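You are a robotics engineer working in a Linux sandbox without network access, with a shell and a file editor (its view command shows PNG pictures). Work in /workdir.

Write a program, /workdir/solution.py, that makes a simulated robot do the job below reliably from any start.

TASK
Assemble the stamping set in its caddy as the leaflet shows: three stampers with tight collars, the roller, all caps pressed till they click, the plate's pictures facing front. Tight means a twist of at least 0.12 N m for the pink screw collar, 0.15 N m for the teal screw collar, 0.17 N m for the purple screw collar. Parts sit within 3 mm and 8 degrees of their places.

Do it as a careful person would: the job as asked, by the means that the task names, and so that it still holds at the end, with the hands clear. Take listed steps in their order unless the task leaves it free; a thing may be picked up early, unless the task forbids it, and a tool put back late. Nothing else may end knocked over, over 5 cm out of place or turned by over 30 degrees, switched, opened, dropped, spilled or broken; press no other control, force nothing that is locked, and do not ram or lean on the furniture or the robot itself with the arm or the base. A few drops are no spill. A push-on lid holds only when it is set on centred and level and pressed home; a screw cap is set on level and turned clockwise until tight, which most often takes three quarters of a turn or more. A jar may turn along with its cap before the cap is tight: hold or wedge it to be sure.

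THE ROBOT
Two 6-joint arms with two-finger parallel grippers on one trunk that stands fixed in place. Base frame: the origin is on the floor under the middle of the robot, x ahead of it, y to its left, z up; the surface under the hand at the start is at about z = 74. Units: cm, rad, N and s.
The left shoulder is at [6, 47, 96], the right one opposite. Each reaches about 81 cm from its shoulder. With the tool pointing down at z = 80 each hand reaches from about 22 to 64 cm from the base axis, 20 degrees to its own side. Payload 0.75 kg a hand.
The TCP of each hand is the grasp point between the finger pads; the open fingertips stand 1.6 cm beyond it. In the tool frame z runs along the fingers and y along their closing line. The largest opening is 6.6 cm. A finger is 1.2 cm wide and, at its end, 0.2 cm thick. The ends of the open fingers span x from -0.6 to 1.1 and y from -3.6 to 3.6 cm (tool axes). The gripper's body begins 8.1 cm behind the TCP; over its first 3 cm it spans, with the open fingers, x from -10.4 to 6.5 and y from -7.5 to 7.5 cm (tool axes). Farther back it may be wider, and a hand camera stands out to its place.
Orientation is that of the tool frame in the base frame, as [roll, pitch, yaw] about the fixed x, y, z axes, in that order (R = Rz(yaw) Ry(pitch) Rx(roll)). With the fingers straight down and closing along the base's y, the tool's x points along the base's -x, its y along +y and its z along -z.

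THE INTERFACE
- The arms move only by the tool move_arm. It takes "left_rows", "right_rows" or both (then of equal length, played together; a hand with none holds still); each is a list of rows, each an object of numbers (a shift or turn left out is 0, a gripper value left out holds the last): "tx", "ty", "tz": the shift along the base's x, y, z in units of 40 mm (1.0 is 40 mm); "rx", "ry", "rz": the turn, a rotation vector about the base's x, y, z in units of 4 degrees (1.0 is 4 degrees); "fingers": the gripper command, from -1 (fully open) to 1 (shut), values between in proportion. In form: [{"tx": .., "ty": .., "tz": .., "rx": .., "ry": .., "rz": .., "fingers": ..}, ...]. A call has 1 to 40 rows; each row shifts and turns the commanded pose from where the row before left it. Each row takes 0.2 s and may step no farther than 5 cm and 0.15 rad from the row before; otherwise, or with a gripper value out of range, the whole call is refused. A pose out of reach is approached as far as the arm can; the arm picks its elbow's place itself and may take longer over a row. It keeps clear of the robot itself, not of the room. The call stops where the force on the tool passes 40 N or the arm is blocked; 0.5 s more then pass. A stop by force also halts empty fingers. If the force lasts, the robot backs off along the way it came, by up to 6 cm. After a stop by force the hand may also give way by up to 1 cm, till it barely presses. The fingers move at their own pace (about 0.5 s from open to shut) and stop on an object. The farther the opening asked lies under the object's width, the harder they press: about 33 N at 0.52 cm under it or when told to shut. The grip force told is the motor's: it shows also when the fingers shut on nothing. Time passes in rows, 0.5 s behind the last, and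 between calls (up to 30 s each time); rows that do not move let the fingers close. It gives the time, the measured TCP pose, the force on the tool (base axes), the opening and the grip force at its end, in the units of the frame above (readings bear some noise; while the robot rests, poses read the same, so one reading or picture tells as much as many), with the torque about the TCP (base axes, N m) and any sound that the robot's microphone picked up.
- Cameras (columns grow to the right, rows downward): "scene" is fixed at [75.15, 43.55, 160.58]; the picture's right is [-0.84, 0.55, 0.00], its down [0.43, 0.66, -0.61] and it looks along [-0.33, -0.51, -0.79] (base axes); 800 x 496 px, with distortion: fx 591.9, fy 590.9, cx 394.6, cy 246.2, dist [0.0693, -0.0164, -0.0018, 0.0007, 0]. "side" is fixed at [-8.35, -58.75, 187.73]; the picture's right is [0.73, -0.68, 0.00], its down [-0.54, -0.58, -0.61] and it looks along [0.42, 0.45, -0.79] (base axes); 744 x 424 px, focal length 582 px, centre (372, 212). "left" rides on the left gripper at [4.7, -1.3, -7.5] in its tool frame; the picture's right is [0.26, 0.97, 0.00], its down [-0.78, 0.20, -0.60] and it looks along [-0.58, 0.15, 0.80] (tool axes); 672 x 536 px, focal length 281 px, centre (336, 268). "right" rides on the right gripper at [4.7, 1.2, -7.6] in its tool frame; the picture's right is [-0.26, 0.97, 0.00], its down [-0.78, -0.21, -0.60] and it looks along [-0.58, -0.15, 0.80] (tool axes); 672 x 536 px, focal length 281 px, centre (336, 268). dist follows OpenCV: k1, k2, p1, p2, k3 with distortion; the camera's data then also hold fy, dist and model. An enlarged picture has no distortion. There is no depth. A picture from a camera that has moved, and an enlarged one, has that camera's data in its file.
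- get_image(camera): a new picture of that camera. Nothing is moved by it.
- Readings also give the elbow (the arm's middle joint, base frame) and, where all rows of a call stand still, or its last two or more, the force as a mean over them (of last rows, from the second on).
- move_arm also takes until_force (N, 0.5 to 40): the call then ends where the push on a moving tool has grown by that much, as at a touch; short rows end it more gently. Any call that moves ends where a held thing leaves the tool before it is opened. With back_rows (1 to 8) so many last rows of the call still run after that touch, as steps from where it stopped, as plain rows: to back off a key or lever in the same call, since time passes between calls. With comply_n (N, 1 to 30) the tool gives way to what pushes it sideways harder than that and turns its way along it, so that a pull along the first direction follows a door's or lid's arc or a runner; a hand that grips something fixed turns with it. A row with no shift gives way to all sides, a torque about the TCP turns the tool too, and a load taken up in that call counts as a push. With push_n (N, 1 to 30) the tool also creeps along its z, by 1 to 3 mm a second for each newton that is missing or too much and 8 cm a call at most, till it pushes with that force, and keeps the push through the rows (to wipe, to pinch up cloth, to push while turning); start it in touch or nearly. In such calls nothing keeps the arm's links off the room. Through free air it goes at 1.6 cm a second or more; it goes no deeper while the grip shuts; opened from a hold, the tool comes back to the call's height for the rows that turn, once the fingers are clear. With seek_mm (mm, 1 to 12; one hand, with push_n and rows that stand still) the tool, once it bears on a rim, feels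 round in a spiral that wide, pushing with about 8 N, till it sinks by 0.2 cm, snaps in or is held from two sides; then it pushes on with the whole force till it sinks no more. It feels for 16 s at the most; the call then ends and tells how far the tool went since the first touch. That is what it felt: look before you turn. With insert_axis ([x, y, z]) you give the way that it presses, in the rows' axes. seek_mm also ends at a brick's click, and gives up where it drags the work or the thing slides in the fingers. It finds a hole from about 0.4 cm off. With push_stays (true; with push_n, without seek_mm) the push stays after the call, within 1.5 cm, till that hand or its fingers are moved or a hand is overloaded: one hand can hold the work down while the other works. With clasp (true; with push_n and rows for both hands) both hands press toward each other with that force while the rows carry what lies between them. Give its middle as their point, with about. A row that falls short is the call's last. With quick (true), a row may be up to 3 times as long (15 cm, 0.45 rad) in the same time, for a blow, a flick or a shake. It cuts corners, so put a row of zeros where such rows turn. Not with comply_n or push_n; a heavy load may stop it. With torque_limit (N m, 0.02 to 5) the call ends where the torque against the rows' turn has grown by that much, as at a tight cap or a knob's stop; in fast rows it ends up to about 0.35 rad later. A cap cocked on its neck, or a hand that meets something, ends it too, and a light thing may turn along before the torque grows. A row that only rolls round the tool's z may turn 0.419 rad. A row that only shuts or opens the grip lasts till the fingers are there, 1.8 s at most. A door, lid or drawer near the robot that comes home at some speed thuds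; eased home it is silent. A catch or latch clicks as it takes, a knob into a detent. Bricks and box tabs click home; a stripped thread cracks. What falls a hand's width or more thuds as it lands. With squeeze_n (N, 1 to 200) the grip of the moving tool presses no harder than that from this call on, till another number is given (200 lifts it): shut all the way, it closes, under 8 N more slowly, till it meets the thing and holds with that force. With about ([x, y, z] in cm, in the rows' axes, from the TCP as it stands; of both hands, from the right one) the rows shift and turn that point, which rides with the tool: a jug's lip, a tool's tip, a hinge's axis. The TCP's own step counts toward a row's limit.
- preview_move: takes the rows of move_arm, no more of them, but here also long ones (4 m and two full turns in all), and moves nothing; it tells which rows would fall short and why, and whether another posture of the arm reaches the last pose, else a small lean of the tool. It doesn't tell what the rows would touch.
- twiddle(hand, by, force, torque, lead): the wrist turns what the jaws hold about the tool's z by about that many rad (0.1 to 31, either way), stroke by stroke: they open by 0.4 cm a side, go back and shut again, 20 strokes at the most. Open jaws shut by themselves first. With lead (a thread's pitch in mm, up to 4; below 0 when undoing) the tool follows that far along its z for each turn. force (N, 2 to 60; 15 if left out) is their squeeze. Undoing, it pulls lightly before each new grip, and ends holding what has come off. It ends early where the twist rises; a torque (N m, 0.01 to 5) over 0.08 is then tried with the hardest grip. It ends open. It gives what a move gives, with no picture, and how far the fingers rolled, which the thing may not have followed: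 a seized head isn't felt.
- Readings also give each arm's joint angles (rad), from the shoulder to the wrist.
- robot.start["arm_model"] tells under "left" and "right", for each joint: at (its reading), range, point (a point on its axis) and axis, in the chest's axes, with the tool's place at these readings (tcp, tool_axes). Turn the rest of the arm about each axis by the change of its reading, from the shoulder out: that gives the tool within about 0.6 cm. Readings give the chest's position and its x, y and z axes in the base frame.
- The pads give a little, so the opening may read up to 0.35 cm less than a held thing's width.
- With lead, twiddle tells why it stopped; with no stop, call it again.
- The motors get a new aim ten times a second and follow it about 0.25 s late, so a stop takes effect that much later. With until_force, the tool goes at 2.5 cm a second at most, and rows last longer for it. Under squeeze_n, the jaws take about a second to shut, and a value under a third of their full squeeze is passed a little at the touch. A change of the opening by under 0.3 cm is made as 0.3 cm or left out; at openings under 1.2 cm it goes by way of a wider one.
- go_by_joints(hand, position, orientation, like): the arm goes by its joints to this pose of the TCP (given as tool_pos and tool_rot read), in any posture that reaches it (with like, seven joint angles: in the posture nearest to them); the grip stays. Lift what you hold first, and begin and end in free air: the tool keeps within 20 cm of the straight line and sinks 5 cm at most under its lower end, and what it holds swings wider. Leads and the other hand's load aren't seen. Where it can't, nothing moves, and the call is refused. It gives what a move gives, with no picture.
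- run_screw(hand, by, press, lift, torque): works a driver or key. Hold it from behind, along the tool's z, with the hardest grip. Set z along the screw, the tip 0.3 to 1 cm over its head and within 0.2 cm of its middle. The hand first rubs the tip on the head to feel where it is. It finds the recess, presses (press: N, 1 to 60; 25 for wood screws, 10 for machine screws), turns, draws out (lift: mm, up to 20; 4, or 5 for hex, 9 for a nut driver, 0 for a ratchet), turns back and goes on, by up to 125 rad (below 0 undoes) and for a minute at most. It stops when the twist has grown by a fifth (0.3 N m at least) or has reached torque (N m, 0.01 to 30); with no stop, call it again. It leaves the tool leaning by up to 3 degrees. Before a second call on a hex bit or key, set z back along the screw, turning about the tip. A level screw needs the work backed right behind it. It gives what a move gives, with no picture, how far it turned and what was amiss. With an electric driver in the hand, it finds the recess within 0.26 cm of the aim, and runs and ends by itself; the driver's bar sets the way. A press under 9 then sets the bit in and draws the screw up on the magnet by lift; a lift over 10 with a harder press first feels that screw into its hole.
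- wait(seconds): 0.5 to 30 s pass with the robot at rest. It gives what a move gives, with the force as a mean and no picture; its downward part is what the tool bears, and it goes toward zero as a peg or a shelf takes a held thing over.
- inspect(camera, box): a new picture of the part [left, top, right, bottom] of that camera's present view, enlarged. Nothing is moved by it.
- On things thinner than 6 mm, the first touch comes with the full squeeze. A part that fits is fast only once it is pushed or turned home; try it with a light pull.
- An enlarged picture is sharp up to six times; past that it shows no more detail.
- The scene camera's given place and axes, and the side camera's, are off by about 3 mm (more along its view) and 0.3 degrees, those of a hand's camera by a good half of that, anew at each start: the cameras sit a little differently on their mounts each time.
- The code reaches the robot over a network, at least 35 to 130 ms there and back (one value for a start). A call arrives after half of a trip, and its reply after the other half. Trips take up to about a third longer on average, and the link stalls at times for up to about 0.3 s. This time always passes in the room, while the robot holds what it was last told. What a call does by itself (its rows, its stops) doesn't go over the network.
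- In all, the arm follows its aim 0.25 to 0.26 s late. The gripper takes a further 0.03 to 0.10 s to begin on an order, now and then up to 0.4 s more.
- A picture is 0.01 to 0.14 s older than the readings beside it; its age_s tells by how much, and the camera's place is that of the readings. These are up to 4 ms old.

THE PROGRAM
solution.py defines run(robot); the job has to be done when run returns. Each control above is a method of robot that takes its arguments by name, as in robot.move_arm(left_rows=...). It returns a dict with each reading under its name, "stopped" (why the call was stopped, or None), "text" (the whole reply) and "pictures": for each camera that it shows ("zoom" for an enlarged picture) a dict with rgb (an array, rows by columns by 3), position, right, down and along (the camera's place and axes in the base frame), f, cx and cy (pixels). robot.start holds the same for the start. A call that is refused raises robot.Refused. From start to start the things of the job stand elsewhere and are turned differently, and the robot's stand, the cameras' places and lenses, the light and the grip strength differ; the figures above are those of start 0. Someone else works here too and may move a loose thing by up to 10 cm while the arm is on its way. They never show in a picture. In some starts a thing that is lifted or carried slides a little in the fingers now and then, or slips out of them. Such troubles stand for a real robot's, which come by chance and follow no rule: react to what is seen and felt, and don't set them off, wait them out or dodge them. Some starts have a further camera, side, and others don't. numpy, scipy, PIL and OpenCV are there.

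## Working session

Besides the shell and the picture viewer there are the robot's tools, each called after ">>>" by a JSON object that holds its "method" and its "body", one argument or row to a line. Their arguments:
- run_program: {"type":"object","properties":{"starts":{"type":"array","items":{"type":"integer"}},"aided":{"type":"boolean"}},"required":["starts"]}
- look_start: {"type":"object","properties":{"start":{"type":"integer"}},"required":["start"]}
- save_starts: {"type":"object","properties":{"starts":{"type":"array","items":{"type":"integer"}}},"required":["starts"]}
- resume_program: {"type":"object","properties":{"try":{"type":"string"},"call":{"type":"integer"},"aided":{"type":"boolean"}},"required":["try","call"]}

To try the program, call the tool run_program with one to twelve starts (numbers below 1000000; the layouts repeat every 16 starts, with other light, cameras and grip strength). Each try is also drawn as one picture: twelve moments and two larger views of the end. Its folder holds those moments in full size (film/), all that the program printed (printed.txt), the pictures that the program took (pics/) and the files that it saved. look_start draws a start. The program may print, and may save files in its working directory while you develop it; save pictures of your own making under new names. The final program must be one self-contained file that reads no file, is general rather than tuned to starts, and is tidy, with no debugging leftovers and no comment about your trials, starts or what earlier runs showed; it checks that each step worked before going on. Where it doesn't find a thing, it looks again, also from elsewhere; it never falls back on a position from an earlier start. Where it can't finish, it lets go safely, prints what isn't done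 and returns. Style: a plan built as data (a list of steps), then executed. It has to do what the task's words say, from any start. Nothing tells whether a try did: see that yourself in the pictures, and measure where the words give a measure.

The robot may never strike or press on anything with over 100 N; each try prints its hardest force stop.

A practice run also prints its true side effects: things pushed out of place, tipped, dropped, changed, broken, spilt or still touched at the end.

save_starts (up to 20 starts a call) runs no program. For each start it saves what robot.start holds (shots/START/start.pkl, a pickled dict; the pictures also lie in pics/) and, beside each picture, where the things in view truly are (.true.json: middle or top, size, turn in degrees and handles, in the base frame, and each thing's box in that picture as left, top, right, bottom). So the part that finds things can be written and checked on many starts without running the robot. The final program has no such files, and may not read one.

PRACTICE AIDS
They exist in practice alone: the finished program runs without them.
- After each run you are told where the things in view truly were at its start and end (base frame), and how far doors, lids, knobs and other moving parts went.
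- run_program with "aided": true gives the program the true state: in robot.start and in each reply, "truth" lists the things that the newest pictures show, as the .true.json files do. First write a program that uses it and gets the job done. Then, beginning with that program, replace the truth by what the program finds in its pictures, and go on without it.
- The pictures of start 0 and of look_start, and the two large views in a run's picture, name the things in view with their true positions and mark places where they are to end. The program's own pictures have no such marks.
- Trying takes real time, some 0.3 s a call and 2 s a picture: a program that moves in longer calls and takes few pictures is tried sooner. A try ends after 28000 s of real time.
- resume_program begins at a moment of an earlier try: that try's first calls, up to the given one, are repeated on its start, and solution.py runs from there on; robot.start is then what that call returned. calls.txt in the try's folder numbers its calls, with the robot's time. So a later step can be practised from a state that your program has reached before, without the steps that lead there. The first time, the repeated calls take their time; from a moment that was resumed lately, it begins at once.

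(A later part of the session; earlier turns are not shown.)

```bash
cd /workdir; cat src/40_parts.py src/45_scene.py
```

```text
# ---------------------------------------------------------------- the parts
# A part's frame lies in the middle of its underside, z along its axis.

RING_POINTS = 48


def ring(radius, height, count=RING_POINTS, phase=0.0):
    return radius * compass(phase + np.arange(count) * 2 * np.pi / count) + height * Z


def frustum(low, low_radius, high, high_radius=None):
    return np.r_[ring(low_radius, low), ring(low_radius if high_radius is None else high_radius, high)]


@dataclass
class Grip:
    """Where the pads may close on a part, the width there and a dislike of it.

    The pads' middle may lie aside along the part's y, or stay short of its axis; they may come askew.
    """
    height: float
    width: float
    cost: float = 0.0
    aside: float = 0.0
    short: float = 0.0
    skew: float = 0.0


@dataclass
class Shape:
    """A stack of convex pieces, from the bottom up.

    Rims (height, radius, which way they face) show inside its outline; rests are the tilts,
    in degrees, at which it stays put on a table; symmetry is the least spin that changes nothing.
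    """
    kind: str
    colour: str
    height: float
    pieces: list
    rims: list
    grips: list
    rests: tuple
    symmetry: float = 0.0
    bore: float = 0.0

    def __post_init__(self):
        self.points = np.concatenate(self.pieces)
        self.radius = norm(self.points[:, :2], axis=1).max()
        self.middle, self.extent = Z * self.height / 2, np.hypot(self.radius, self.height / 2)
        self.spans = np.array([(p[:, 2].min(), p[:, 2].max(), norm(p[:, :2], axis=1).max()) for p in self.pieces])

    def middle_at(self, pose):
        return pose[..., :3, 3] + pose[..., :3, 2] * self.height / 2

    def alike(self, first, second):
        """Whether two poses are much the same."""
        return norm(self.middle_at(first) - self.middle_at(second)) < 1.5 and first[:3, 2] @ second[:3, 2] > 0.9

    def carry_along(self, tool, before, after):
        """A tool pose moved with the part from one measurement to the next; spin about its axis does not count."""
        if self.kind == 'plate':
            return after @ inv(before) @ tool
        tilting = turn(unit(np.cross(before[:3, 2], after[:3, 2])), angle_between(before[:3, 2], after[:3, 2]))
        return shift(self.middle_at(after)) @ tilting @ shift(-self.middle_at(before)) @ tool

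    def resting(self, spot, tilt, yaw):
        """The pose in which it rests on this spot with its top leaning toward the yaw."""
        leaning = turn(Z, yaw) @ turn(Y, tilt) @ shift(-self.middle)
        return shift(spot - apply(leaning, self.points)[:, 2].min() * Z) @ leaning


def barrel_shape(colour, radius):
    corner, waist = (radius - 0.2) / np.cos(np.pi / 6), radius - 0.31
    pieces = [np.r_[ring(corner, 0.07, 6, np.pi / 6), ring(corner, 1.57, 6, np.pi / 6)], frustum(1.57, waist, 2.8),
              frustum(2.8, waist, 3.92, radius), frustum(3.92, radius, 5.1)]
    return Shape('barrel', colour, 5.2, pieces, [(5.1, radius - 0.195, 1)],
                 [Grip(4.4, 2 * radius), Grip(0.9, 2 * radius - 0.2, 4.0)], (0, 87, 180), np.pi / 3)


def jelly_shape(radius):
    body = radius - 0.2
    pieces = [frustum(0.08, radius, 0.79), frustum(0.79, body, 2.08), frustum(2.08, body, 2.33, 0.67 * body),
              frustum(2.33, 0.67 * body, 2.5, 0.1 * body)]
    return Shape('jelly', 'pale', 2.5, pieces, [(0.79, radius, 1), (0.79, body, 1)],
                 [Grip(1.8, 2 * body), Grip(1.6, 2 * body, 0.7, short=0.35)], (0, 99, 180))


def collar_shape(colour, radius):
    pieces = [frustum(0.01, radius, 1.11), frustum(1.11, radius - 0.505, 1.57)]
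    return Shape('collar', colour, 1.6, pieces, [(1.57, radius - 0.795, 1), (0.01, radius - 0.28, -1)],
                 [Grip(0.95, 2 * radius), Grip(1.1, 2 * radius, 0.5), Grip(0.55, 2 * radius, 2.0, short=0.25)],
                 (0, 90, 180), bore=radius - 0.795)


def cap_shape(colour, radius, height, bore):
    body = np.r_[frustum(0.02, radius, height - 0.12), ring(radius - 0.13, height)]
    grips = [Grip(h, 2 * radius, 2 * abs(h - 0.65 * height)) for h in (1.05, 1.3)] + [Grip(0.45 * height, 2 * radius, 2.0, short=0.3)]
    return Shape('cap', colour, height, [body], [(0.02, bore, -1)], grips, (0, 90, 180))


def plate_shape():
    corners = [ring(0.4, 0, 16)[:, [2, 0, 1]] + [x, y, z]
               for x, y, z in itertools.product((-0.1, 0.1), (-2.6, 2.6), (0.4, 5.6))]
    return Shape('plate', 'blue', 6.0, [np.concatenate(corners)], [],
                 [Grip(4.9, 0.2, 0.5, side) for side in (-0.8, 0.8)] + [Grip(5.0, 0.2, 1.0, side) for side in (-2.0, 2.0)],
                 (90, 270), 2 * np.pi)


def all_shapes():
    shapes = {}
    for colour, radius in (('pink', 1.3), ('teal', 1.7), ('purple', 2.1)):
        shapes[colour + ' barrel'] = barrel_shape(colour, radius)
        shapes[colour + ' jelly'] = jelly_shape(radius - 0.295)
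        shapes[colour + ' collar'] = collar_shape(colour, radius + 0.32)
        shapes[colour + ' cap'] = cap_shape(colour, radius + 0.155, 1.97, radius - 0.1)
    handle = [np.r_[ring(0.75, 0.0), frustum(0.15, 0.895, 5.6)], frustum(5.6, 1.9, 5.9),
              np.r_[frustum(5.9, 0.795, 10.55), ring(0.6, 10.75)], frustum(10.75, 0.39, 11.56)]
    shapes['handle'] = Shape('handle', 'yellow', 11.6, handle, [],
                             [Grip(7.4, 1.6), Grip(8.6, 1.6, 0.5), Grip(3.4, 1.8, 1.0)], (0, 80, 103))
    shapes['roll'] = Shape('roll', 'pale', 4.8, [frustum(0.02, 1.8, 4.78)], [(4.78, 0.95, 1), (0.02, 0.95, -1)],
                           [Grip(2.6, 3.6), Grip(3.6, 3.6, 0.4)], (0, 90), bore=0.95)
    shapes['end cap'] = cap_shape('yellow', 1.495, 1.2, 0.5)
    shapes['plate'] = plate_shape()
    return shapes


SHAPES = all_shapes()


def outlines(view, shape, pose):
    """Each piece's outline in the picture: its corners in space and in pixels."""
    result = []
    for piece in shape.pieces:
        points = apply(pose, piece)
        pixels = view.project(points)
        order = cv2.convexHull(pixels.astype(np.float32), returnPoints=False)[:, 0]
        result.append((points[order], pixels[order]))
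    return result


def depth_inside(corners, pixels):
    """How far the pixels lie inside a convex outline."""
    inward = unit(np.roll(corners, -1, 0) - corners)[:, ::-1] * [-1, 1]
    return (pixels @ inward.T - (corners * inward).sum(1)).min(1)


def part_edges(shape, spacing=3.0):
    """The edge model of a part: its outline and the rims that face the camera."""
    def model(view, pose):
        hulls = outlines(view, shape, pose)
        eye_height = apply(inv(pose), view.eye[None])[0, 2]
        step = max(spacing, view.scale(pose[:3, 3]) * 0.1)
        points, normals, style = [], [], []
        for index, (corners, pixels) in enumerate(hulls):
            sides = np.roll(pixels, -1, 0) - pixels
            run = np.r_[0, np.cumsum(norm(sides, axis=1))]
            places = np.arange(step / 2, run[-1], step)
            side = np.searchsorted(run, places) - 1
            share = ((places - run[side]) / (run[side + 1] - run[side]))[:, None]
            along = corners[side] * (1 - share) + np.roll(corners, -1, 0)[side] * share
            outward = unit(sides[side])[:, ::-1] * [1, -1]
            beside = view.project(along) + outward
            free = np.ones(len(side), bool)
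            for other, (_, outline) in enumerate(hulls):
                if other != index:
                    free &= depth_inside(outline, beside) < -0.3
            points.append(along[free])
            normals.append(outward[free])
            style.append(np.full(free.sum(), OUTLINE))
        for height, radius, facing in shape.rims:
            if (eye_height - height) * facing > 0.3 * norm(view.eye - pose[:3, 3]):
                rim = apply(pose, ring(radius, height, 32))
                outward = rim - apply(pose, height * Z[None])
                points.append(rim)
                normals.append(picture_normals(view, rim, np.cross(pose[:3, 2], outward), outward))
                style.append(np.full(len(rim), CREASE))
        return Edges(np.concatenate(points), np.concatenate(normals), np.concatenate(style), shape.colour)
    return model


# ---------------------------------------------------------------- the scene

# Fixtures in the caddy's frame: middle and half sizes.
BOARD_TOP = -CADDY_HEIGHT
CADDY_BOX = (np.array([0, 0, BOARD_TOP / 2]), np.r_[CADDY_HALF, CADDY_HEIGHT / 2])
BOARD_BOX = (np.r_[BOARD_MIDDLE, BOARD_TOP - BOARD_HEIGHT / 2], np.r_[BOARD_HALF, BOARD_HEIGHT / 2])
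PLATE_HOLDER = (np.array([-16.1, -9.5, BOARD_TOP + 0.7]), np.array([1.2, 4.0, 0.7]))
HANDLE_BLOCK = (np.array([5.5, -27.5, BOARD_TOP + 1.0]), np.array([1.8, 1.8, 1.0]))
ROBOT_BENCH = (shift([0, 0, 60]), np.array([20.5, 100, 23.5]))
BOX_CORNERS = np.array(list(itertools.product((-1, 1), repeat=3)))


def outside_distance(excess):
    return norm(np.maximum(excess, 0), axis=-1) + np.minimum(excess.max(-1), 0)


def box_distance(pose, half, points):
    return outside_distance(np.abs((points - pose[:3, 3]) @ pose[:3, :3]) - half)


def shape_distance(shape, pose, points):
    if shape.kind == 'plate':
        return box_distance(pose @ shift(shape.middle), np.abs(shape.points - shape.middle).max(0), points)
    local = (points - pose[:3, 3]) @ pose[:3, :3]
    out, up = norm(local[..., :2], axis=-1), local[..., 2]
    return np.min([outside_distance(np.stack([out - radius, np.maximum(low - up, up - high)], -1))
                   for low, high, radius in shape.spans], 0)


@dataclass(eq=False)
class Part:
    """A part, where it was last seen (None if lost) and how surely, and whether it is in its place.

    Its berths are the poses, off the ground or in a holder, in which it may be expected.
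    """
    name: str
    shape: Shape
    pose: np.ndarray = None
    score: float = 0.0
    placed: bool = False
    berths: list = field(default_factory=list)

    @property
    def middle(self):
        return self.shape.middle_at(self.pose)

    def expect_at(self, pose):
        self.berths = [berth for berth in self.berths if not self.shape.alike(berth, pose)] + [pose]


class Scene:
    """The caddy, the board (in the frame that the caddy had at first), the leaflet and the parts."""

    def __init__(self, caddy):
        self.caddy, self.board, self.leaflet = caddy, caddy, None
        self.parts = {name: Part(name, shape) for name, shape in SHAPES.items()}
        self.parts['plate'].berths.append(caddy @ shift(np.r_[PLATE_HOLDER[0][:2], BOARD_TOP]))

    def fixture(self, box):
        return (self.caddy if box is CADDY_BOX else self.board) @ shift(box[0]), box[1]

    def slide_caddy(self, pose):
        """Takes note that the caddy has slid, with what stands in it."""
        moved = make_pose(np.r_[pose[:2, 3], self.caddy[2, 3]], set_upright(pose))
        for part in self.standing():
            if part.placed:
                part.pose = moved @ inv(self.caddy) @ part.pose
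        self.caddy = moved

    def standing(self, but=()):
        return [part for part in self.parts.values() if part.pose is not None and part not in but]

    def inset(self, box, point):
        """How far a point lies inside a fixture, seen from above."""
        pose, half = self.fixture(box)
        return (half - np.abs((point - pose[:3, 3]) @ pose[:3, :3]))[..., :2].min(-1)

    def ground(self, point):
        """The spot under a point on the caddy, the board or the table."""
        drop = (0.0 if self.inset(CADDY_BOX, point) > 0 else CADDY_HEIGHT if self.inset(BOARD_BOX, point) > 0
                else CADDY_HEIGHT + BOARD_HEIGHT)
        return np.r_[point[:2], self.caddy[2, 3] - drop]

    def leaflet_box(self):
        leaning = self.leaflet @ turn(Y, LEAFLET_LEAN) @ shift([0.5, 0, 15])
        return leaning, np.array([0.6, LEAFLET_HALF + 0.5, 15])

    def over_ground(self, points, stack=()):
        """Distances to the table, the board, the caddy and the parts of this stack."""
        distances = [points[..., 2] - self.caddy[2, 3] + CADDY_HEIGHT + BOARD_HEIGHT]
        distances += [box_distance(*self.fixture(box), points) for box in (CADDY_BOX, BOARD_BOX)]
        return np.min(distances + [shape_distance(part.shape, part.pose, points) for part in stack], 0)

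    def to_obstacles(self, points, but=(), far=3.0):
        """Distances, up to far, to everything that stands on the ground."""
        distances = np.full(points.shape[:-1], far)
        boxes = [self.fixture(PLATE_HOLDER), self.fixture(HANDLE_BLOCK), ROBOT_BENCH]
        for box in boxes + ([] if self.leaflet is None else [self.leaflet_box()]):
            distances = np.minimum(distances, box_distance(*box, points))
        for part in self.standing(but):
            near = ((points - part.middle) ** 2).sum(-1) < (part.shape.extent + far) ** 2
            distances[near] = np.minimum(distances[near], shape_distance(part.shape, part.pose, points[near]))
        return distances

    def cover(self, view, parts, margin, mask):
        for part in parts:
            for piece in part.shape.pieces:
                view.hide(apply(part.pose, piece), margin * view.scale(part.middle) + 1, mask)

    def cover_box(self, view, box, margin, mask, value=0):
        pose, half = box
        view.hide(apply(pose, BOX_CORNERS * (half + margin)), 0, mask, value)

    def mark_zones(self, view):
        """Numbers the things that lie behind the parts in a view."""
        boxes = [self.fixture(box) for box in (BOARD_BOX, PLATE_HOLDER, HANDLE_BLOCK, CADDY_BOX)]
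        for zone, box in enumerate(([] if self.leaflet is None else [self.leaflet_box()]) + boxes, 1):
            self.cover_box(view, box, 0, view.zones, zone)
```

```bash
cd /workdir; cat src/46_find.py; cat dev/rec.py
```

```text
# ---------------------------------------------------------------- finding parts

SURE_SCORE, FAIR_SCORE, LEAST_SCORE = 0.75, 0.58, 0.42


@dataclass
class Sighting:
    """A fitted pose, how well it explains the picture in all, and the share of its edges that showed."""
    pose: np.ndarray
    score: float
    support: float = 0.0


def fill(mask, view, points, value):
    corners = cv2.convexHull(np.clip(view.project(points), -1e3, 1e4).astype(np.float32))
    return cv2.fillConvexPoly(mask, np.round(corners * 16).astype(np.int32), value, cv2.LINE_8, 4)


def silhouette(view, shape, pose):
    """The pixels in which a part shows its colour."""
    mask = np.zeros_like(view.clear)
    for piece in shape.pieces:
        fill(mask, view, apply(pose, piece), 1)
    if shape.bore:
        ends = [fill(np.zeros_like(mask), view, apply(pose, ring(shape.bore, height)), 1) for height in (0.3, shape.height)]
        mask &= 1 - (ends[0] & ends[1])
    if shape.kind == 'plate' and apply(inv(pose), view.eye[None])[0, 0] < -0.1:
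        face = (shape.points[shape.points[:, 0] < 0] - shape.middle) * [1, 0.97, 0.97] + shape.middle
        fill(mask, view, apply(pose, face), 0)
    return mask


def template(view, shape, pose):
    """Weights that give the mean inside a part's silhouette less the mean just round it."""
    inside = silhouette(view, shape, pose)
    width = 2 * int(0.45 * view.fineness) + 1
    around = cv2.dilate(inside, cv2.getStructuringElement(cv2.MORPH_ELLIPSE, (width, width))) - inside
    return (inside / max(inside.sum(), 1) - around / max(around.sum(), 1)).astype(np.float32)


def overlap(view, shape, pose, unlike):
    """How well a part's colour fills its silhouette and, where unlike things lie behind, ends there: 1 at best."""
    weights, evidence = template(view, shape, pose) * view.clear, view.evidence(shape.colour)
    inside, around = np.maximum(weights, 0), np.maximum(-weights, 0) * unlike
    return (inside * evidence).sum() / max(inside.sum(), 0.4) - (around * evidence).sum() / max(around.sum(), 0.4)


def slide_to_match(view, shape, pose, reach):
    """Slides a part level, by up to reach, to where its silhouette matches best."""
    weights = template(view, shape, pose)
    left, top, width, height = cv2.boundingRect((weights != 0).astype(np.uint8))
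    if not width:
        return Sighting(pose, -1.0)
    steps = int(reach * view.fineness)
    evidence = np.where(view.clear, view.evidence(shape.colour), np.float32(0.35))
    evidence = np.pad(evidence, steps)[top:top + height + 2 * steps, left:left + width + 2 * steps]
    scores = cv2.matchTemplate(evidence, weights[top:top + height, left:left + width], cv2.TM_CCORR)
    _, score, _, best = cv2.minMaxLoc(scores)
    middle = shape.middle_at(pose)
    return Sighting(shift(view.on_level(view.project(middle) + np.array(best) - steps, middle[2]) - middle) @ pose, score)


def fit_plate(view, shape, pose, freedom, pivot):
    """Fits the plate by its blue face and rim as a whole, since it is too thin to show two edges."""
    def placed(amounts):
        return nudge(shift(pivot), freedom @ amounts) @ shift(-pivot) @ pose

    def blurred(image, width):
        return cv2.GaussianBlur(image * near, (0, 0), max(width * view.fineness, 0.7))

    def likeness(amounts, seen, width):
        drawn = blurred(silhouette(view, shape, placed(amounts)), width)
        return (drawn * seen).sum() ** 2 / ((drawn ** 2).sum() * (seen ** 2).sum() + 1.0)

    near = np.zeros_like(view.clear)
    view.hide(apply(pose, shape.points), 2.0 * view.fineness, near, 1)
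    near = (near * view.clear).astype(np.float32)
    random, best, spread = np.random.default_rng(0), np.zeros(freedom.shape[1]), np.eye(freedom.shape[1])
    for width in (0.3, 0.25, 0.2, 0.15, 0.1, 0.08, 0.06, 0.06):
        seen = blurred(view.evidence(shape.colour), width)
        trials = np.r_[best[None], best + random.standard_normal((60, len(best))) @ spread.T]
        scores = np.array([likeness(amounts, seen, width) - 0.004 * amounts @ amounts for amounts in trials])
        elite = trials[np.argsort(-scores)[:10]]
        best, spread = elite[0], np.linalg.cholesky(np.cov(elite.T) + 0.004 * np.eye(len(best)))
    return Sighting(placed(best), scores.max(), scores.max())


class Finder:
    """Measures the parts' poses in views of the scene."""

    def __init__(self, scene):
        self.scene = scene

    def window(self, view, part, point, half, fineness):
        """A crop about a point in which the known things in front of it are blanked."""
        crop = view.crop(point, half, fineness)
        self.scene.mark_zones(crop)
        in_front = [other for other in self.scene.standing([part])
                    if norm(other.middle - view.eye) < norm(point - view.eye) and norm((other.middle - point)[:2]) > 1.5]
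        self.scene.cover(crop, in_front, 0.1, crop.clear)
        return crop

    def close_window(self, view, part, pose):
        shape = part.shape
        return self.window(view, part, shape.middle_at(pose), shape.extent + 2.5, 24)

    def unlike(self, crop, part):
        """The pixels in which no other known thing has the part's colour."""
        mask, colour = np.ones_like(crop.clear), part.shape.colour
        self.scene.cover(crop, [other for other in self.scene.standing([part]) if other.shape.colour == colour], 0.1, mask)
        if part.shape.kind == 'barrel':
            crop.hide(apply(self.scene.caddy, np.r_[SOCKETS[colour], 0] + ring(SOCKET_SIZES[colour] * 1.15, 0, 6, np.pi / 6)), 1, mask)
        return mask

    def edges_in_scene(self, part, unlike):
        """The edge model of a part, less what is hidden and with due regard to things of its colour."""
        caddy, others, outline = self.scene.caddy, self.scene.standing([part]), part_edges(part.shape)

        def model(view, pose):
            edges = outline(view, pose)
            shown = (edges.points[:, 2] > caddy[2, 3] + 0.15) | (self.scene.inset(CADDY_BOX, edges.points) < 0)
            rays = edges.points[:, None] + unit(view.eye - edges.points)[:, None] * np.arange(0.15, 8, 0.3)[:, None]
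            for other in others:
                if norm((other.middle - part.shape.middle_at(pose))[:2]) < 2:
                    shown &= shape_distance(other.shape, other.pose, rays).min(1) > 0.04
            beside = view.sample(unlike, view.project(edges.points) + 3 * edges.normals)
            style = np.where(beside, edges.style, CREASE)
            return Edges(edges.points[shown], edges.normals[shown], style[shown], edges.colour)
        return model

    def showing_plate(self, shape, pose):
        """The plate less what is sunk in a slot."""
        foot = pose[:3, 3]
        tops = [self.scene.fixture(box)[0][2, 3] + box[1][2] for box in (PLATE_HOLDER, CADDY_BOX)
                if self.scene.inset(box, foot) > 0 and pose[2, 2] > 0.9]
        sunk = np.clip(max(tops, default=foot[2]) - foot[2], 0, 2)
        return replace(shape, pieces=[np.maximum(shape.points, [-np.inf, -np.inf, sunk])])

    def refine(self, crop, part, pose, freedom, reach, pivot=None):
        """Fits a part that may be off the pose by reach cm, and scores the fit."""
        shape = part.shape
        pivot = shape.middle_at(pose) if pivot is None else pivot
        if shape.kind == 'plate':
            return fit_plate(crop, self.showing_plate(shape, pose), pose, freedom, pivot)
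        finest = max(2.0, 0.08 * crop.fineness)
        reaches = [r for r in reach * crop.fineness * 0.65 ** np.arange(6) if r > finest] + [finest] * 2
        unlike = self.unlike(crop, part)
        fit = fit_edges([crop], self.edges_in_scene(part, unlike), pose, freedom, reaches, pivot)
        support = fit.support * min(1.0, fit.count / 25)
        return Sighting(fit.pose, 0.5 * support + 0.5 * overlap(crop, shape, fit.pose, unlike), support)

    def rest_freedom(self, part, pose):
        """How far a resting part may be off a pose; more where it may lean on the board's edge."""
        middle = part.shape.middle_at(pose)
        leaning = min(abs(self.scene.inset(box, middle)) for box in (BOARD_BOX, CADDY_BOX)) < part.shape.radius + 1
        lying = abs(pose[2, 2]) < 0.7
        tilt = 0.12 if leaning else 0.04 if lying else 0.015
        return np.diag([0.5, 0.5, 0.35 if leaning else 0.12, tilt, tilt, 0.25])

    def rests(self, shape, point):
        """The ways in which a part may rest at a point, in groups that look alike."""
        spot = self.scene.ground(point)
        groups = []
        for tilt in rad(shape.rests):
            period = shape.symmetry if abs(np.cos(tilt)) > 0.9 else 2 * np.pi
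            groups.append([shape.resting(spot, tilt, yaw) for yaw in np.arange(0, max(period - 0.01, 0.01), rad(15))])
        if abs(self.scene.inset(BOARD_BOX, spot)) < shape.radius + 0.5:
            inward = np.diff(self.scene.inset(BOARD_BOX, spot + 0.01 * np.array([[-X, X], [-Y, Y], [Z, Z]])))[:, 0]
            foot = np.r_[spot[:2], self.scene.caddy[2, 3] + BOARD_TOP - BOARD_HEIGHT / 2]
            over_edge = shift(foot) @ turn(unit(np.cross(inward, Z)), BOARD_HEIGHT / (1.6 * shape.radius)) @ shift(-spot)
            groups.append([over_edge @ pose for pose in groups[0]])
        return groups

    def fit_standing(self, view, part, pose, play=1.0):
        """Fits a part that should stand in this pose in a slot or on a stack, with the play that it has there."""
        foot = np.r_[pose[:2, 3], min(pose[2, 3] + 0.7, self.scene.caddy[2, 3] - 1.2)]
        freedom = np.diag([0.05, 0.05, 0.04, 0.02, 0.02, 0.03 * (part.shape.kind == 'barrel')]) * play
        if part.shape.kind == 'plate':
            freedom = np.diag([0.15, 0.15, 0.1, 0.012, 0.06, 0.012]) * play ** 0.5
        return self.refine(self.close_window(view, part, pose), part, pose, freedom, 0.3 * play ** 0.5, foot)

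    def fit_berthed(self, view, part, berth):
        """Fits a part in a berth, where it may also sit askew."""
        straight = self.fit_standing(view, part, berth)
        if straight.score > SURE_SCORE:
            return straight
        freedom = np.diag([0.4, 0.4, 0.4, 0.15, 0.15, 0.2 * bool(part.shape.symmetry)])
        askew = self.refine(self.close_window(view, part, berth), part, shift(0.3 * Z) @ berth, freedom, 1.0)
        askew.score -= 0.08
        return max(straight, askew, key=lambda s: s.score)

    def fit_resting(self, view, part, pose, reach):
        """Fits a loose part near a pose; one that is not upright has to fit the better."""
        for berth in part.berths:
            if part.shape.alike(berth, pose):
                return self.fit_berthed(view, part, berth)
        crop = self.close_window(view, part, pose)
        pose = slide_to_match(crop, part.shape, pose, reach).pose
        sighting = self.refine(crop, part, pose, self.rest_freedom(part, pose), 0.45)
        sighting.score -= 0.0 if pose[2, 2] > 0.9 else 0.03 if pose[2, 2] > -0.9 else 0.08
        return sighting

    def identify(self, view, part, point, reach, thorough=False):
        """The best sighting of a loose part within reach of a point."""
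        shape = part.shape
        coarse = self.window(view, part, point, shape.extent + reach + 2.5, 9)
        starts = []
        for group in self.rests(shape, point):
            matches = sorted((slide_to_match(coarse, shape, pose, reach) for pose in group), key=lambda s: -s.score)
            starts += matches[:1] + [s for s in matches if s.pose[:3, 2] @ matches[0].pose[:3, 2] < -0.5][:1]
            starts += matches[1:4] if thorough and len(group) == 4 else []
        least = max(0.2, max(start.score for start in starts) - (0.3 if thorough else 0.15))
        sightings = [Sighting(None, 0.0)] + [self.fit_berthed(view, part, berth) for berth in part.berths
                                             if thorough and norm(shape.middle_at(berth) - point) < reach + 1]
        for start in starts:
            if start.score > least:
                middle = shape.middle_at(start.pose)
                pose = shift(self.settle(view, middle, self.scene.ground(point)[2]) - middle) @ start.pose
                sightings.append(self.fit_resting(view, part, pose, 0.6))
        return max(sightings, key=lambda s: s.score)

    def settle(self, view, middle, assumed):
        """Moves a point along its ray, if the ground under it is not at the assumed height."""
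        for drop in (CADDY_HEIGHT, CADDY_HEIGHT + BOARD_HEIGHT, 0.0):
            height = self.scene.caddy[2, 3] - drop
            moved = view.on_level(view.project(middle), middle[2] + height - assumed)
            if abs(self.scene.ground(moved)[2] - height) < 0.01:
                return moved
        return middle

    def seeds(self, view, colour):
        """Spots on and about the board where something of this colour may be."""
        scene, fineness = self.scene, 5
        free = view.clear.copy()
        scene.cover(view, scene.standing(), 0.3, free)
        if colour == 'pale':
            for box in (PLATE_HOLDER, HANDLE_BLOCK):
                scene.cover_box(view, scene.fixture(box), 0.2, free)
        for colour_in_socket, socket in SOCKETS.items():
            view.hide(apply(scene.caddy, np.r_[socket, 0] + ring(1.2 * SOCKET_SIZES[colour_in_socket], 0)), 1, free)
        if scene.leaflet is not None:
            scene.cover_box(view, scene.leaflet_box(), -0.3, free)
        x, y = np.meshgrid(np.arange(-28, 26, 1 / fineness), np.arange(-47, 47, 1 / fineness), indexing='ij')
        spots = apply(scene.board, np.dstack([x, y, np.full_like(x, BOARD_TOP + 1.2)]))
        pixels = view.project(spots)
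        rgb = cv2.GaussianBlur(view.rgb, (0, 0), max(0.3, 0.4 * view.scale(scene.caddy[:3, 3]) / fineness))
        inside = (pixels.clip(0, np.array(rgb.shape[1::-1]) - 1.0))
        usable = view.sample(free, pixels) * (view.local(spots)[..., 2] > 2) * (spots[..., 0] > ROBOT_BENCH[1][0])
        chart = Image(view.sample(rgb, inside), fineness)
        scene.mark_zones(view)
        chart.clear, chart.zones = usable.astype(np.uint8), view.zones[tuple(np.moveaxis(inside.astype(int), 2, 0)[::-1])]
        evidence = chart.evidence(colour) * usable
        blobs = cv2.GaussianBlur(evidence, (0, 0), 0.8 * fineness) - cv2.GaussianBlur(evidence, (0, 0), 3 * fineness)
        peaks = (blobs == cv2.dilate(blobs, np.ones((5 * fineness, 5 * fineness)))) & (blobs > (0.05 if colour == 'blue' else 0.14))
        return spots[peaks][np.argsort(-blobs[peaks])][:8]

    @staticmethod
    def best_views(views, shape, pose):
        """The three views, at most, that show a place best."""
        points, middle = apply(pose, shape.points[::5]), shape.middle_at(pose)
        merits = [view.sample(view.clear, view.project(points)).mean() ** 6 * min(view.scale(middle), 25) for view in views]
        return [views[index] for index in np.argsort(merits)[::-1][:3] if merits[index] >= min(5, max(merits))]

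    def confirm(self, views, part, pose):
        """A sighting as the views that show its place best judge it together."""
        sightings = [self.fit_resting(view, part, pose, 0.8) for view in self.best_views(views, part.shape, pose)]
        sightings.sort(key=lambda s: -s.score)
        return Sighting(sightings[0].pose, np.average([s.score for s in sightings], weights=(3, 2, 1)[:len(sightings)]))

    def judge(self, views, part):
        """How well a part that has been put in its place shows there."""
        return max(self.fit_standing(view, part, part.pose, 2.0).score for view in self.best_views(views, part.shape, part.pose))

    def search(self, view_groups, parts):
        """Looks for lost parts; later groups of views are searched only for what is still in doubt."""
        views = [view for group in view_groups for view in group]
        for colour in (*HUES, 'blue', 'pale'):
            options = {part: [] for part in parts if part.shape.colour == colour}
            for group in view_groups:
                options = {part: known for part, known in options.items() if part.pose is None or part.score < SURE_SCORE}
                for part in options:
                    part.pose = None
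                seeds = [(view, seed) for view in group if options for seed in self.seeds(view, colour)]
                for part, known in options.items():
                    found = [self.identify(view, part, seed, 1.5 + 0.35 * part.shape.height) for view, seed in seeds]
                    found += [Sighting(berth, 1.0) for berth in part.berths]
                    for sighting in sorted(found, key=lambda s: -s.score)[:6]:
                        if sighting.score > LEAST_SCORE and not any(part.shape.alike(sighting.pose, s.pose) for s in known):
                            known.append(self.confirm(views, part, sighting.pose))
                self.share_out(options)

    @staticmethod
    def share_out(options):
        """Gives each part one of its sightings at most, no two in one place, for the highest total score."""
        def total(choice):
            chosen = [(part.shape, sighting) for part, sighting in zip(options, choice) if sighting]
            if any(shape_distance(a, seen_a.pose, b.middle_at(seen_b.pose)) < 0.8
                   for (a, seen_a), (b, seen_b) in itertools.permutations(chosen, 2)):
                return -1.0
            return sum(sighting.score - LEAST_SCORE for _, sighting in chosen)

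        shortlists = [[None] + sorted(known, key=lambda s: -s.score)[:4] for known in options.values()]
        for part, sighting in zip(options, max(itertools.product(*shortlists), key=total)):
            if sighting:
                part.pose, part.score = sighting.pose, sighting.score


import pickle, time, json, traceback, os
np.set_printoptions(precision=2, suppress=True, linewidth=220)
NAMES={'pink stamper barrel':'pink barrel','teal stamper barrel':'teal barrel','purple stamper barrel':'purple barrel','small jelly head':'pink jelly','medium jelly head':'teal jelly','large jelly head':'purple jelly','pink screw collar':'pink collar','teal screw collar':'teal collar','purple screw collar':'purple collar','pink dust cap':'pink cap','teal dust cap':'teal cap','purple dust cap':'purple cap','roller handle':'handle','refill roll':'roll','yellow end cap':'end cap','winter picture plate':'plate'}
class D:
    busy=None; dirty=set(); n=0; tr={}; looks=[]; log=None; A=None; off=np.zeros(3); cfg={}; troubles=[]; notes=[]
def say(*a): print(*a,file=D.log,flush=True)
def wrapm(cls,name,before=None,after=None):
    raw=cls.__dict__[name]; static=isinstance(raw,staticmethod); f=getattr(cls,name)
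    def g(*a,**k):
        if before: before(*a,**k)
        r=f(*a,**k)
        if after: after(r,*a,**k)
        return r
    setattr(cls,name,staticmethod(g) if static else g)
def terr(part,pose=None):
    t=D.tr.get(part.name); pose=part.pose if pose is None else pose
    if not t or pose is None: return ''
    e=part.shape.middle_at(pose)-D.off-t['centre']; s=' err %s tilt %.0f/%d'%(e,np.degrees(np.arccos(np.clip(pose[2,2],-1,1))),t['tilt'])
    if part.shape.kind=='barrel' and t['tilt']<30: s+=' dyaw %.0f'%wrap(np.degrees(heading(pose[:3,0]))-t['yaw']-30,60)
    return s
def on_call(r,link,control,**k):
    D.n+=1
    if 'truth' in r:
        for t in r['truth']:
            n=NAMES.get(t['name'],t['name']); o=D.tr.get(n); D.tr[n]=t
            if o and n!=D.busy and n not in D.dirty and (norm(np.subtract(t['centre'],o['centre']))>.45 or abs(t['tilt']-o['tilt'])>10): say('   #%d MOVED'%D.n,n,o['centre'],o['tilt'],'->',t['centre'],t['tilt'])
            if n!=D.busy: D.dirty.discard(n)
    h=[l for l in r.get('text','').split('\n') if l.startswith('heard') or 'short' in l]
    if r.get('stopped') or h: say('   #%d'%D.n,control,'STOP' if r.get('stopped') else '',(r.get('stopped') or '')[:110],' / '.join(h)[:150])
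wrapm(Link,'call',after=on_call)
def snapshot(A): return {n:(None if p.pose is None else p.pose.copy(),p.placed,p.score) for n,p in A.scene.parts.items()}
def on_look(v,A,h):
    D.looks.append(dict(n=D.n,hand=h.name,pose=v.pose,tool=h.pose,opening=h.opening,parts=snapshot(A),truth=dict(D.tr),caddy=A.scene.caddy,leaflet=A.scene.leaflet,held=h.part and h.part.name,off=D.off,q=h.q,gain=A.gains.get(h.name),hold=h.hold if h.part else None))
    e=twist_to(h.model.predict(h.q)[0],v.pose)
    if not h.model.sightings or not np.allclose(h.model.sightings[-1][0],h.q): say('   #%d look %s: not registered'%(D.n,h.name))
    elif norm(e[:3])>.25: say('   #%d look %s fix'%(D.n,h.name),e[:3],np.degrees(e[3:]))
wrapm(Rig,'look',after=on_look)
wrapm(Scene,'slide_caddy',lambda S,p: say('   #%d caddy slid'%D.n,twist_to(S.caddy,p)))
def on_caddy(A,*a,**k):
    c=A.scene.board[:3,3]; D.off=c-np.r_[np.round((c[:2]-[53.5,-2])/5)*5+[53.5,-2],77.2]; D.t=time.time()
def on_survey(r,A,*a,**k):
    say(' #%d survey %.0fs'%(D.n,time.time()-D.t),'caddy',A.scene.caddy[:3,3],'leaflet',None if A.scene.leaflet is None else A.scene.leaflet[:2,3])
    for n,p in A.scene.parts.items():
        t=D.tr.get(n)
        if p.placed: continue
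        if p.pose is None: say('    LOST',n,t and t['centre'])
        elif p.score<.7 or p.pose[2,2]<.98 or (t and norm(p.middle-D.off-t['centre'])>.6): say('    %s %s s%.2f az %.0f'%(n,p.middle,p.score,np.degrees(heading(p.pose[:3,2]))),terr(p))
wrapm(Rig,'survey',on_caddy,on_survey)
wrapm(Rig,'locate',after=lambda r,A,h,p,*a,**k: say('  #%d locate s%.2f'%(D.n,p.score),p.middle,terr(p)))
wrapm(Rig,'measure_held',after=lambda r,A,h,v,**k: say('  #%d held s%.2f sup%.2f w%.2f'%(D.n,r.score,r.support,h.opening),'foot',h.hold[:3,3],terr(h.part)))
import sys
def caller(k=3): return sys._getframe(k).f_code.co_name
def on_fit(r,F,v,p,pose,*a,**k):
    if caller() in('stray','tighten','check_seated','judge','<genexpr>'): say('  #%d %s %s s%.2f sup%.2f moved'%(D.n,caller(),p.name,r.score,r.support),r.pose[:3,3]-pose[:3,3],terr(p,r.pose))
wrapm(Finder,'fit_standing',after=on_fit); wrapm(Finder,'fit_berthed',after=on_fit)
def on_pick(A,p,*a): D.busy=p.name; D.dirty.add(p.name)
wrapm(Assembler,'pick',on_pick); wrapm(Assembler,'square_up',on_pick)
def on_down(r,h,T,rise):
    e=(apply(h.pose,PAD[None])-apply(T,PAD[None]))[0]
    if norm(e)>.25 or D.cfg.get('verbose'): say('  #%d down'%D.n,e,h.q,'F',h.reading('contact_force'))
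wrapm(Assembler,'come_down',after=on_down)
wrapm(Assembler,'back_off',lambda A:setattr(D,'busy',None))
def resid(h):
    m,half=sticking(h.intent); return ((h.q-(h.aim+m-h.side*half))*1e3).round()
def after_restate(r,h):
    if D.cfg.get('verbose') or not r or abs(resid(h)-D.r0).max()>12: say('     restate',r,h.name,D.r0,'->',resid(h))
wrapm(Hand,'restate',lambda h:setattr(D,'r0',resid(h)),after_restate)
def tool_text(h,T): return '%s tilt %.0f az %.0f camz %.1f q %s'%(h.name,np.degrees(np.arccos(-T[2,2])),np.degrees(heading(T[:3,2])),T[2,0],h.solve(T))
wrapm(Route,'choose_grasp',lambda R:setattr(D,'t',time.time()),lambda g,R: say('  grasp',tool_text(g.hand,g.tool),'h%.1f'%g.grip.height,'skew %.0f'%np.degrees(g.grip.skew) if g.grip.skew else '','rise %.1f'%g.rise,len(R.places),'%.1fs'%(time.time()-D.t)))
wrapm(Route,'choose_place',after=lambda r,R,h,g,P: say('  place','NONE' if r[0] is None else ('seat' if r[0].is_seat else 'rest %s up %s v%.1f'%(r[1][:3,3],r[1][:3,2],r[0].value))+' '+tool_text(h,r[1]@inv(h.hold))))
_land=Hand.land
def land(h,goal,point=PAD,*a,**k):
    n=D.n; _land(h,goal,point,*a,**k); e=(apply(h.pose,point[None])-apply(goal,point[None]))[0]
    if norm(e[:2])>.15 or D.cfg.get('verbose'): say('     land',(D.n-n)//2,e,'trim',(h.trim*1e3).round())
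Hand.land=land
def on_insert(A,h,P,g):
    D.notes.clear(); D.g=g; t=D.tr.get(h.part.name)
    say('  #%d insert from'%D.n,(h.pose@h.hold)[:3,3]-g[:3,3],np.degrees(twist_to(g,h.pose@h.hold)[3:]).round(1),'true',t and np.array(t['centre'])+D.off-h.part.shape.middle_at(g))
def inserted(r,A,h,P,g):
    say('  #%d INS %s %s %.2f'%(D.n,h.part.name,'seat' if P.is_seat else 'rest',r),'F',h.reading('contact_force').round(0),'|',' | '.join(D.notes)); D.notes.clear()
wrapm(Assembler,'insert',on_insert,inserted)
wrapm(Assembler,'lower',after=lambda r,h,g,height,tw: D.notes.append('%.0f'%(100*(r-height))+' d%.0f,%.0f'%tuple(100*((h.pose@h.hold)[:2,3]-g[:2,3]))+(' tw%.0f'%np.degrees(tw) if tw else '')))
wrapm(Assembler,'line_up',after=lambda r,*a: r is None and say('  #%d NOT LINED UP'%D.n))
wrapm(Assembler,'resistance',after=lambda r,h: D.notes.append('%.2f'%r))
def on_stroke(r,A,h,c,*a): say('  #%d stroke %.0f w%.2f'%(D.n,np.degrees(A.turned[c]),h.opening),' '.join(D.notes),'TIGHT' if r else ''); D.notes.clear()
wrapm(Assembler,'stroke',lambda *a:D.notes.clear(),on_stroke)
def save_state(A,i):
    hs=[({k:v for k,v in h.__dict__.items() if k not in('link','model','part')},h.model.__dict__) for h in A.hands]
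    pickle.dump((D.n,hs,A.scene.caddy,A.scene.leaflet,snapshot(A),[PLAN.index(s) for s in A.done],{p.name:v for p,v in A.turned.items()},A.fixed_cameras,D.off,D.tr,[p.name for p in A.fast],{n:p.berths for n,p in A.scene.parts.items()},A.fixed_poses,A.scene.board,A.gains),open(f'state{i}_{D.n}.pkl','wb'))
def load_state(robot,path):
    D.n,hs,cad,lf,snap,done,turned,cams,D.off,D.tr,*more=pickle.load(open(path,'rb'))
    A=Assembler.__new__(Assembler); A.link=Link(robot); A.hands=[]; A.fixed_cameras=cams
    for a,b in hs:
        h=Hand.__new__(Hand); h.__dict__.update(a); h.__dict__.setdefault('parking',shift([15,21.*h.left,104])@tool_frame(-h.left*rad(71),0.)); h.link=A.link; h.part=None; h.hold_score=0; h.bumped=False; h.model=ArmModel.__new__(ArmModel); h.model.__dict__.update(b); A.hands.append(h)
    A.scene=Scene(cad); A.scene.leaflet=lf; A.finder=Finder(A.scene)
    for n,(pose,pl,sc) in snap.items(): p=A.scene.parts[n]; p.pose,p.placed,p.score=pose,pl,sc
    A.tries=Counter(); A.fast={A.scene.parts[n] for n in (more[0] if more else [])}
    if more:
        for n,b in more[1].items(): A.scene.parts[n].berths=b
    A.fixed_poses={}; A.gains=more[4] if len(more)>4 else {}
    if len(more)>2: A.fixed_poses,A.scene.board=more[2:4]
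    A.done={PLAN[i] for i in done}; A.turned={A.scene.parts[n]:v for n,v in turned.items()}; A.prepare=lambda:None
    return A
class Halt(Exception): pass
def wrap_action(name):
    f=getattr(Assembler,name)
    def g(A,step):
        i=PLAN.index(step)
        if i<D.cfg.get('first',0) or i in D.cfg.get('skip',[]): return
        if step.stage>D.cfg.get('last',99): raise Halt()
        D.busy=step.part if name!='put' else None; save_state(A,i); say('STEP %d %s %s #%d t%.0f'%(i,name,step.part,D.n,A.link.reading['time']))
        try: f(A,step)
        except SETBACKS as t:
            if not isinstance(t,Trouble): say(traceback.format_exc())
            say(' TROUBLE #%d'%D.n,t); D.troubles.append('%d#%d %s'%(i,D.n,str(t)[:70]))
            if len(D.troubles)>=D.cfg.get('troubles',99): raise Halt()
            raise
        t=D.tr.get(step.part)
        if t: say('  => truth',t['centre'],'tilt',t['tilt'],'yaw',t['yaw'],'off seat',np.array(t['centre'])+D.off-A.seat_of(step)[:3,3]-A.scene.parts[step.part].shape.middle)
    setattr(Assembler,name,g)
for _n in('put','tighten','press'): wrap_action(_n)
def run(robot):
    D.log=open('log.txt','w'); D.cfg=CFG; t0=time.time()
    D.tr={NAMES.get(t['name'],t['name']):t for t in robot.start.get('truth',[])}
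    A=load_state(robot,CFG['state']) if CFG.get('state') else Assembler(robot)
    try: A.assemble()
    except Halt: pass
    except Exception: say(traceback.format_exc()); print(traceback.format_exc()[-600:])
    for h in A.hands:
        if not h.parked: print('not parked',h.name)
    pickle.dump(D.looks,open('looks.pkl','wb'))
    print('done',len(A.done),'of',len(PLAN),'calls',D.n,'real %.0f'%(time.time()-t0),D.troubles)
```

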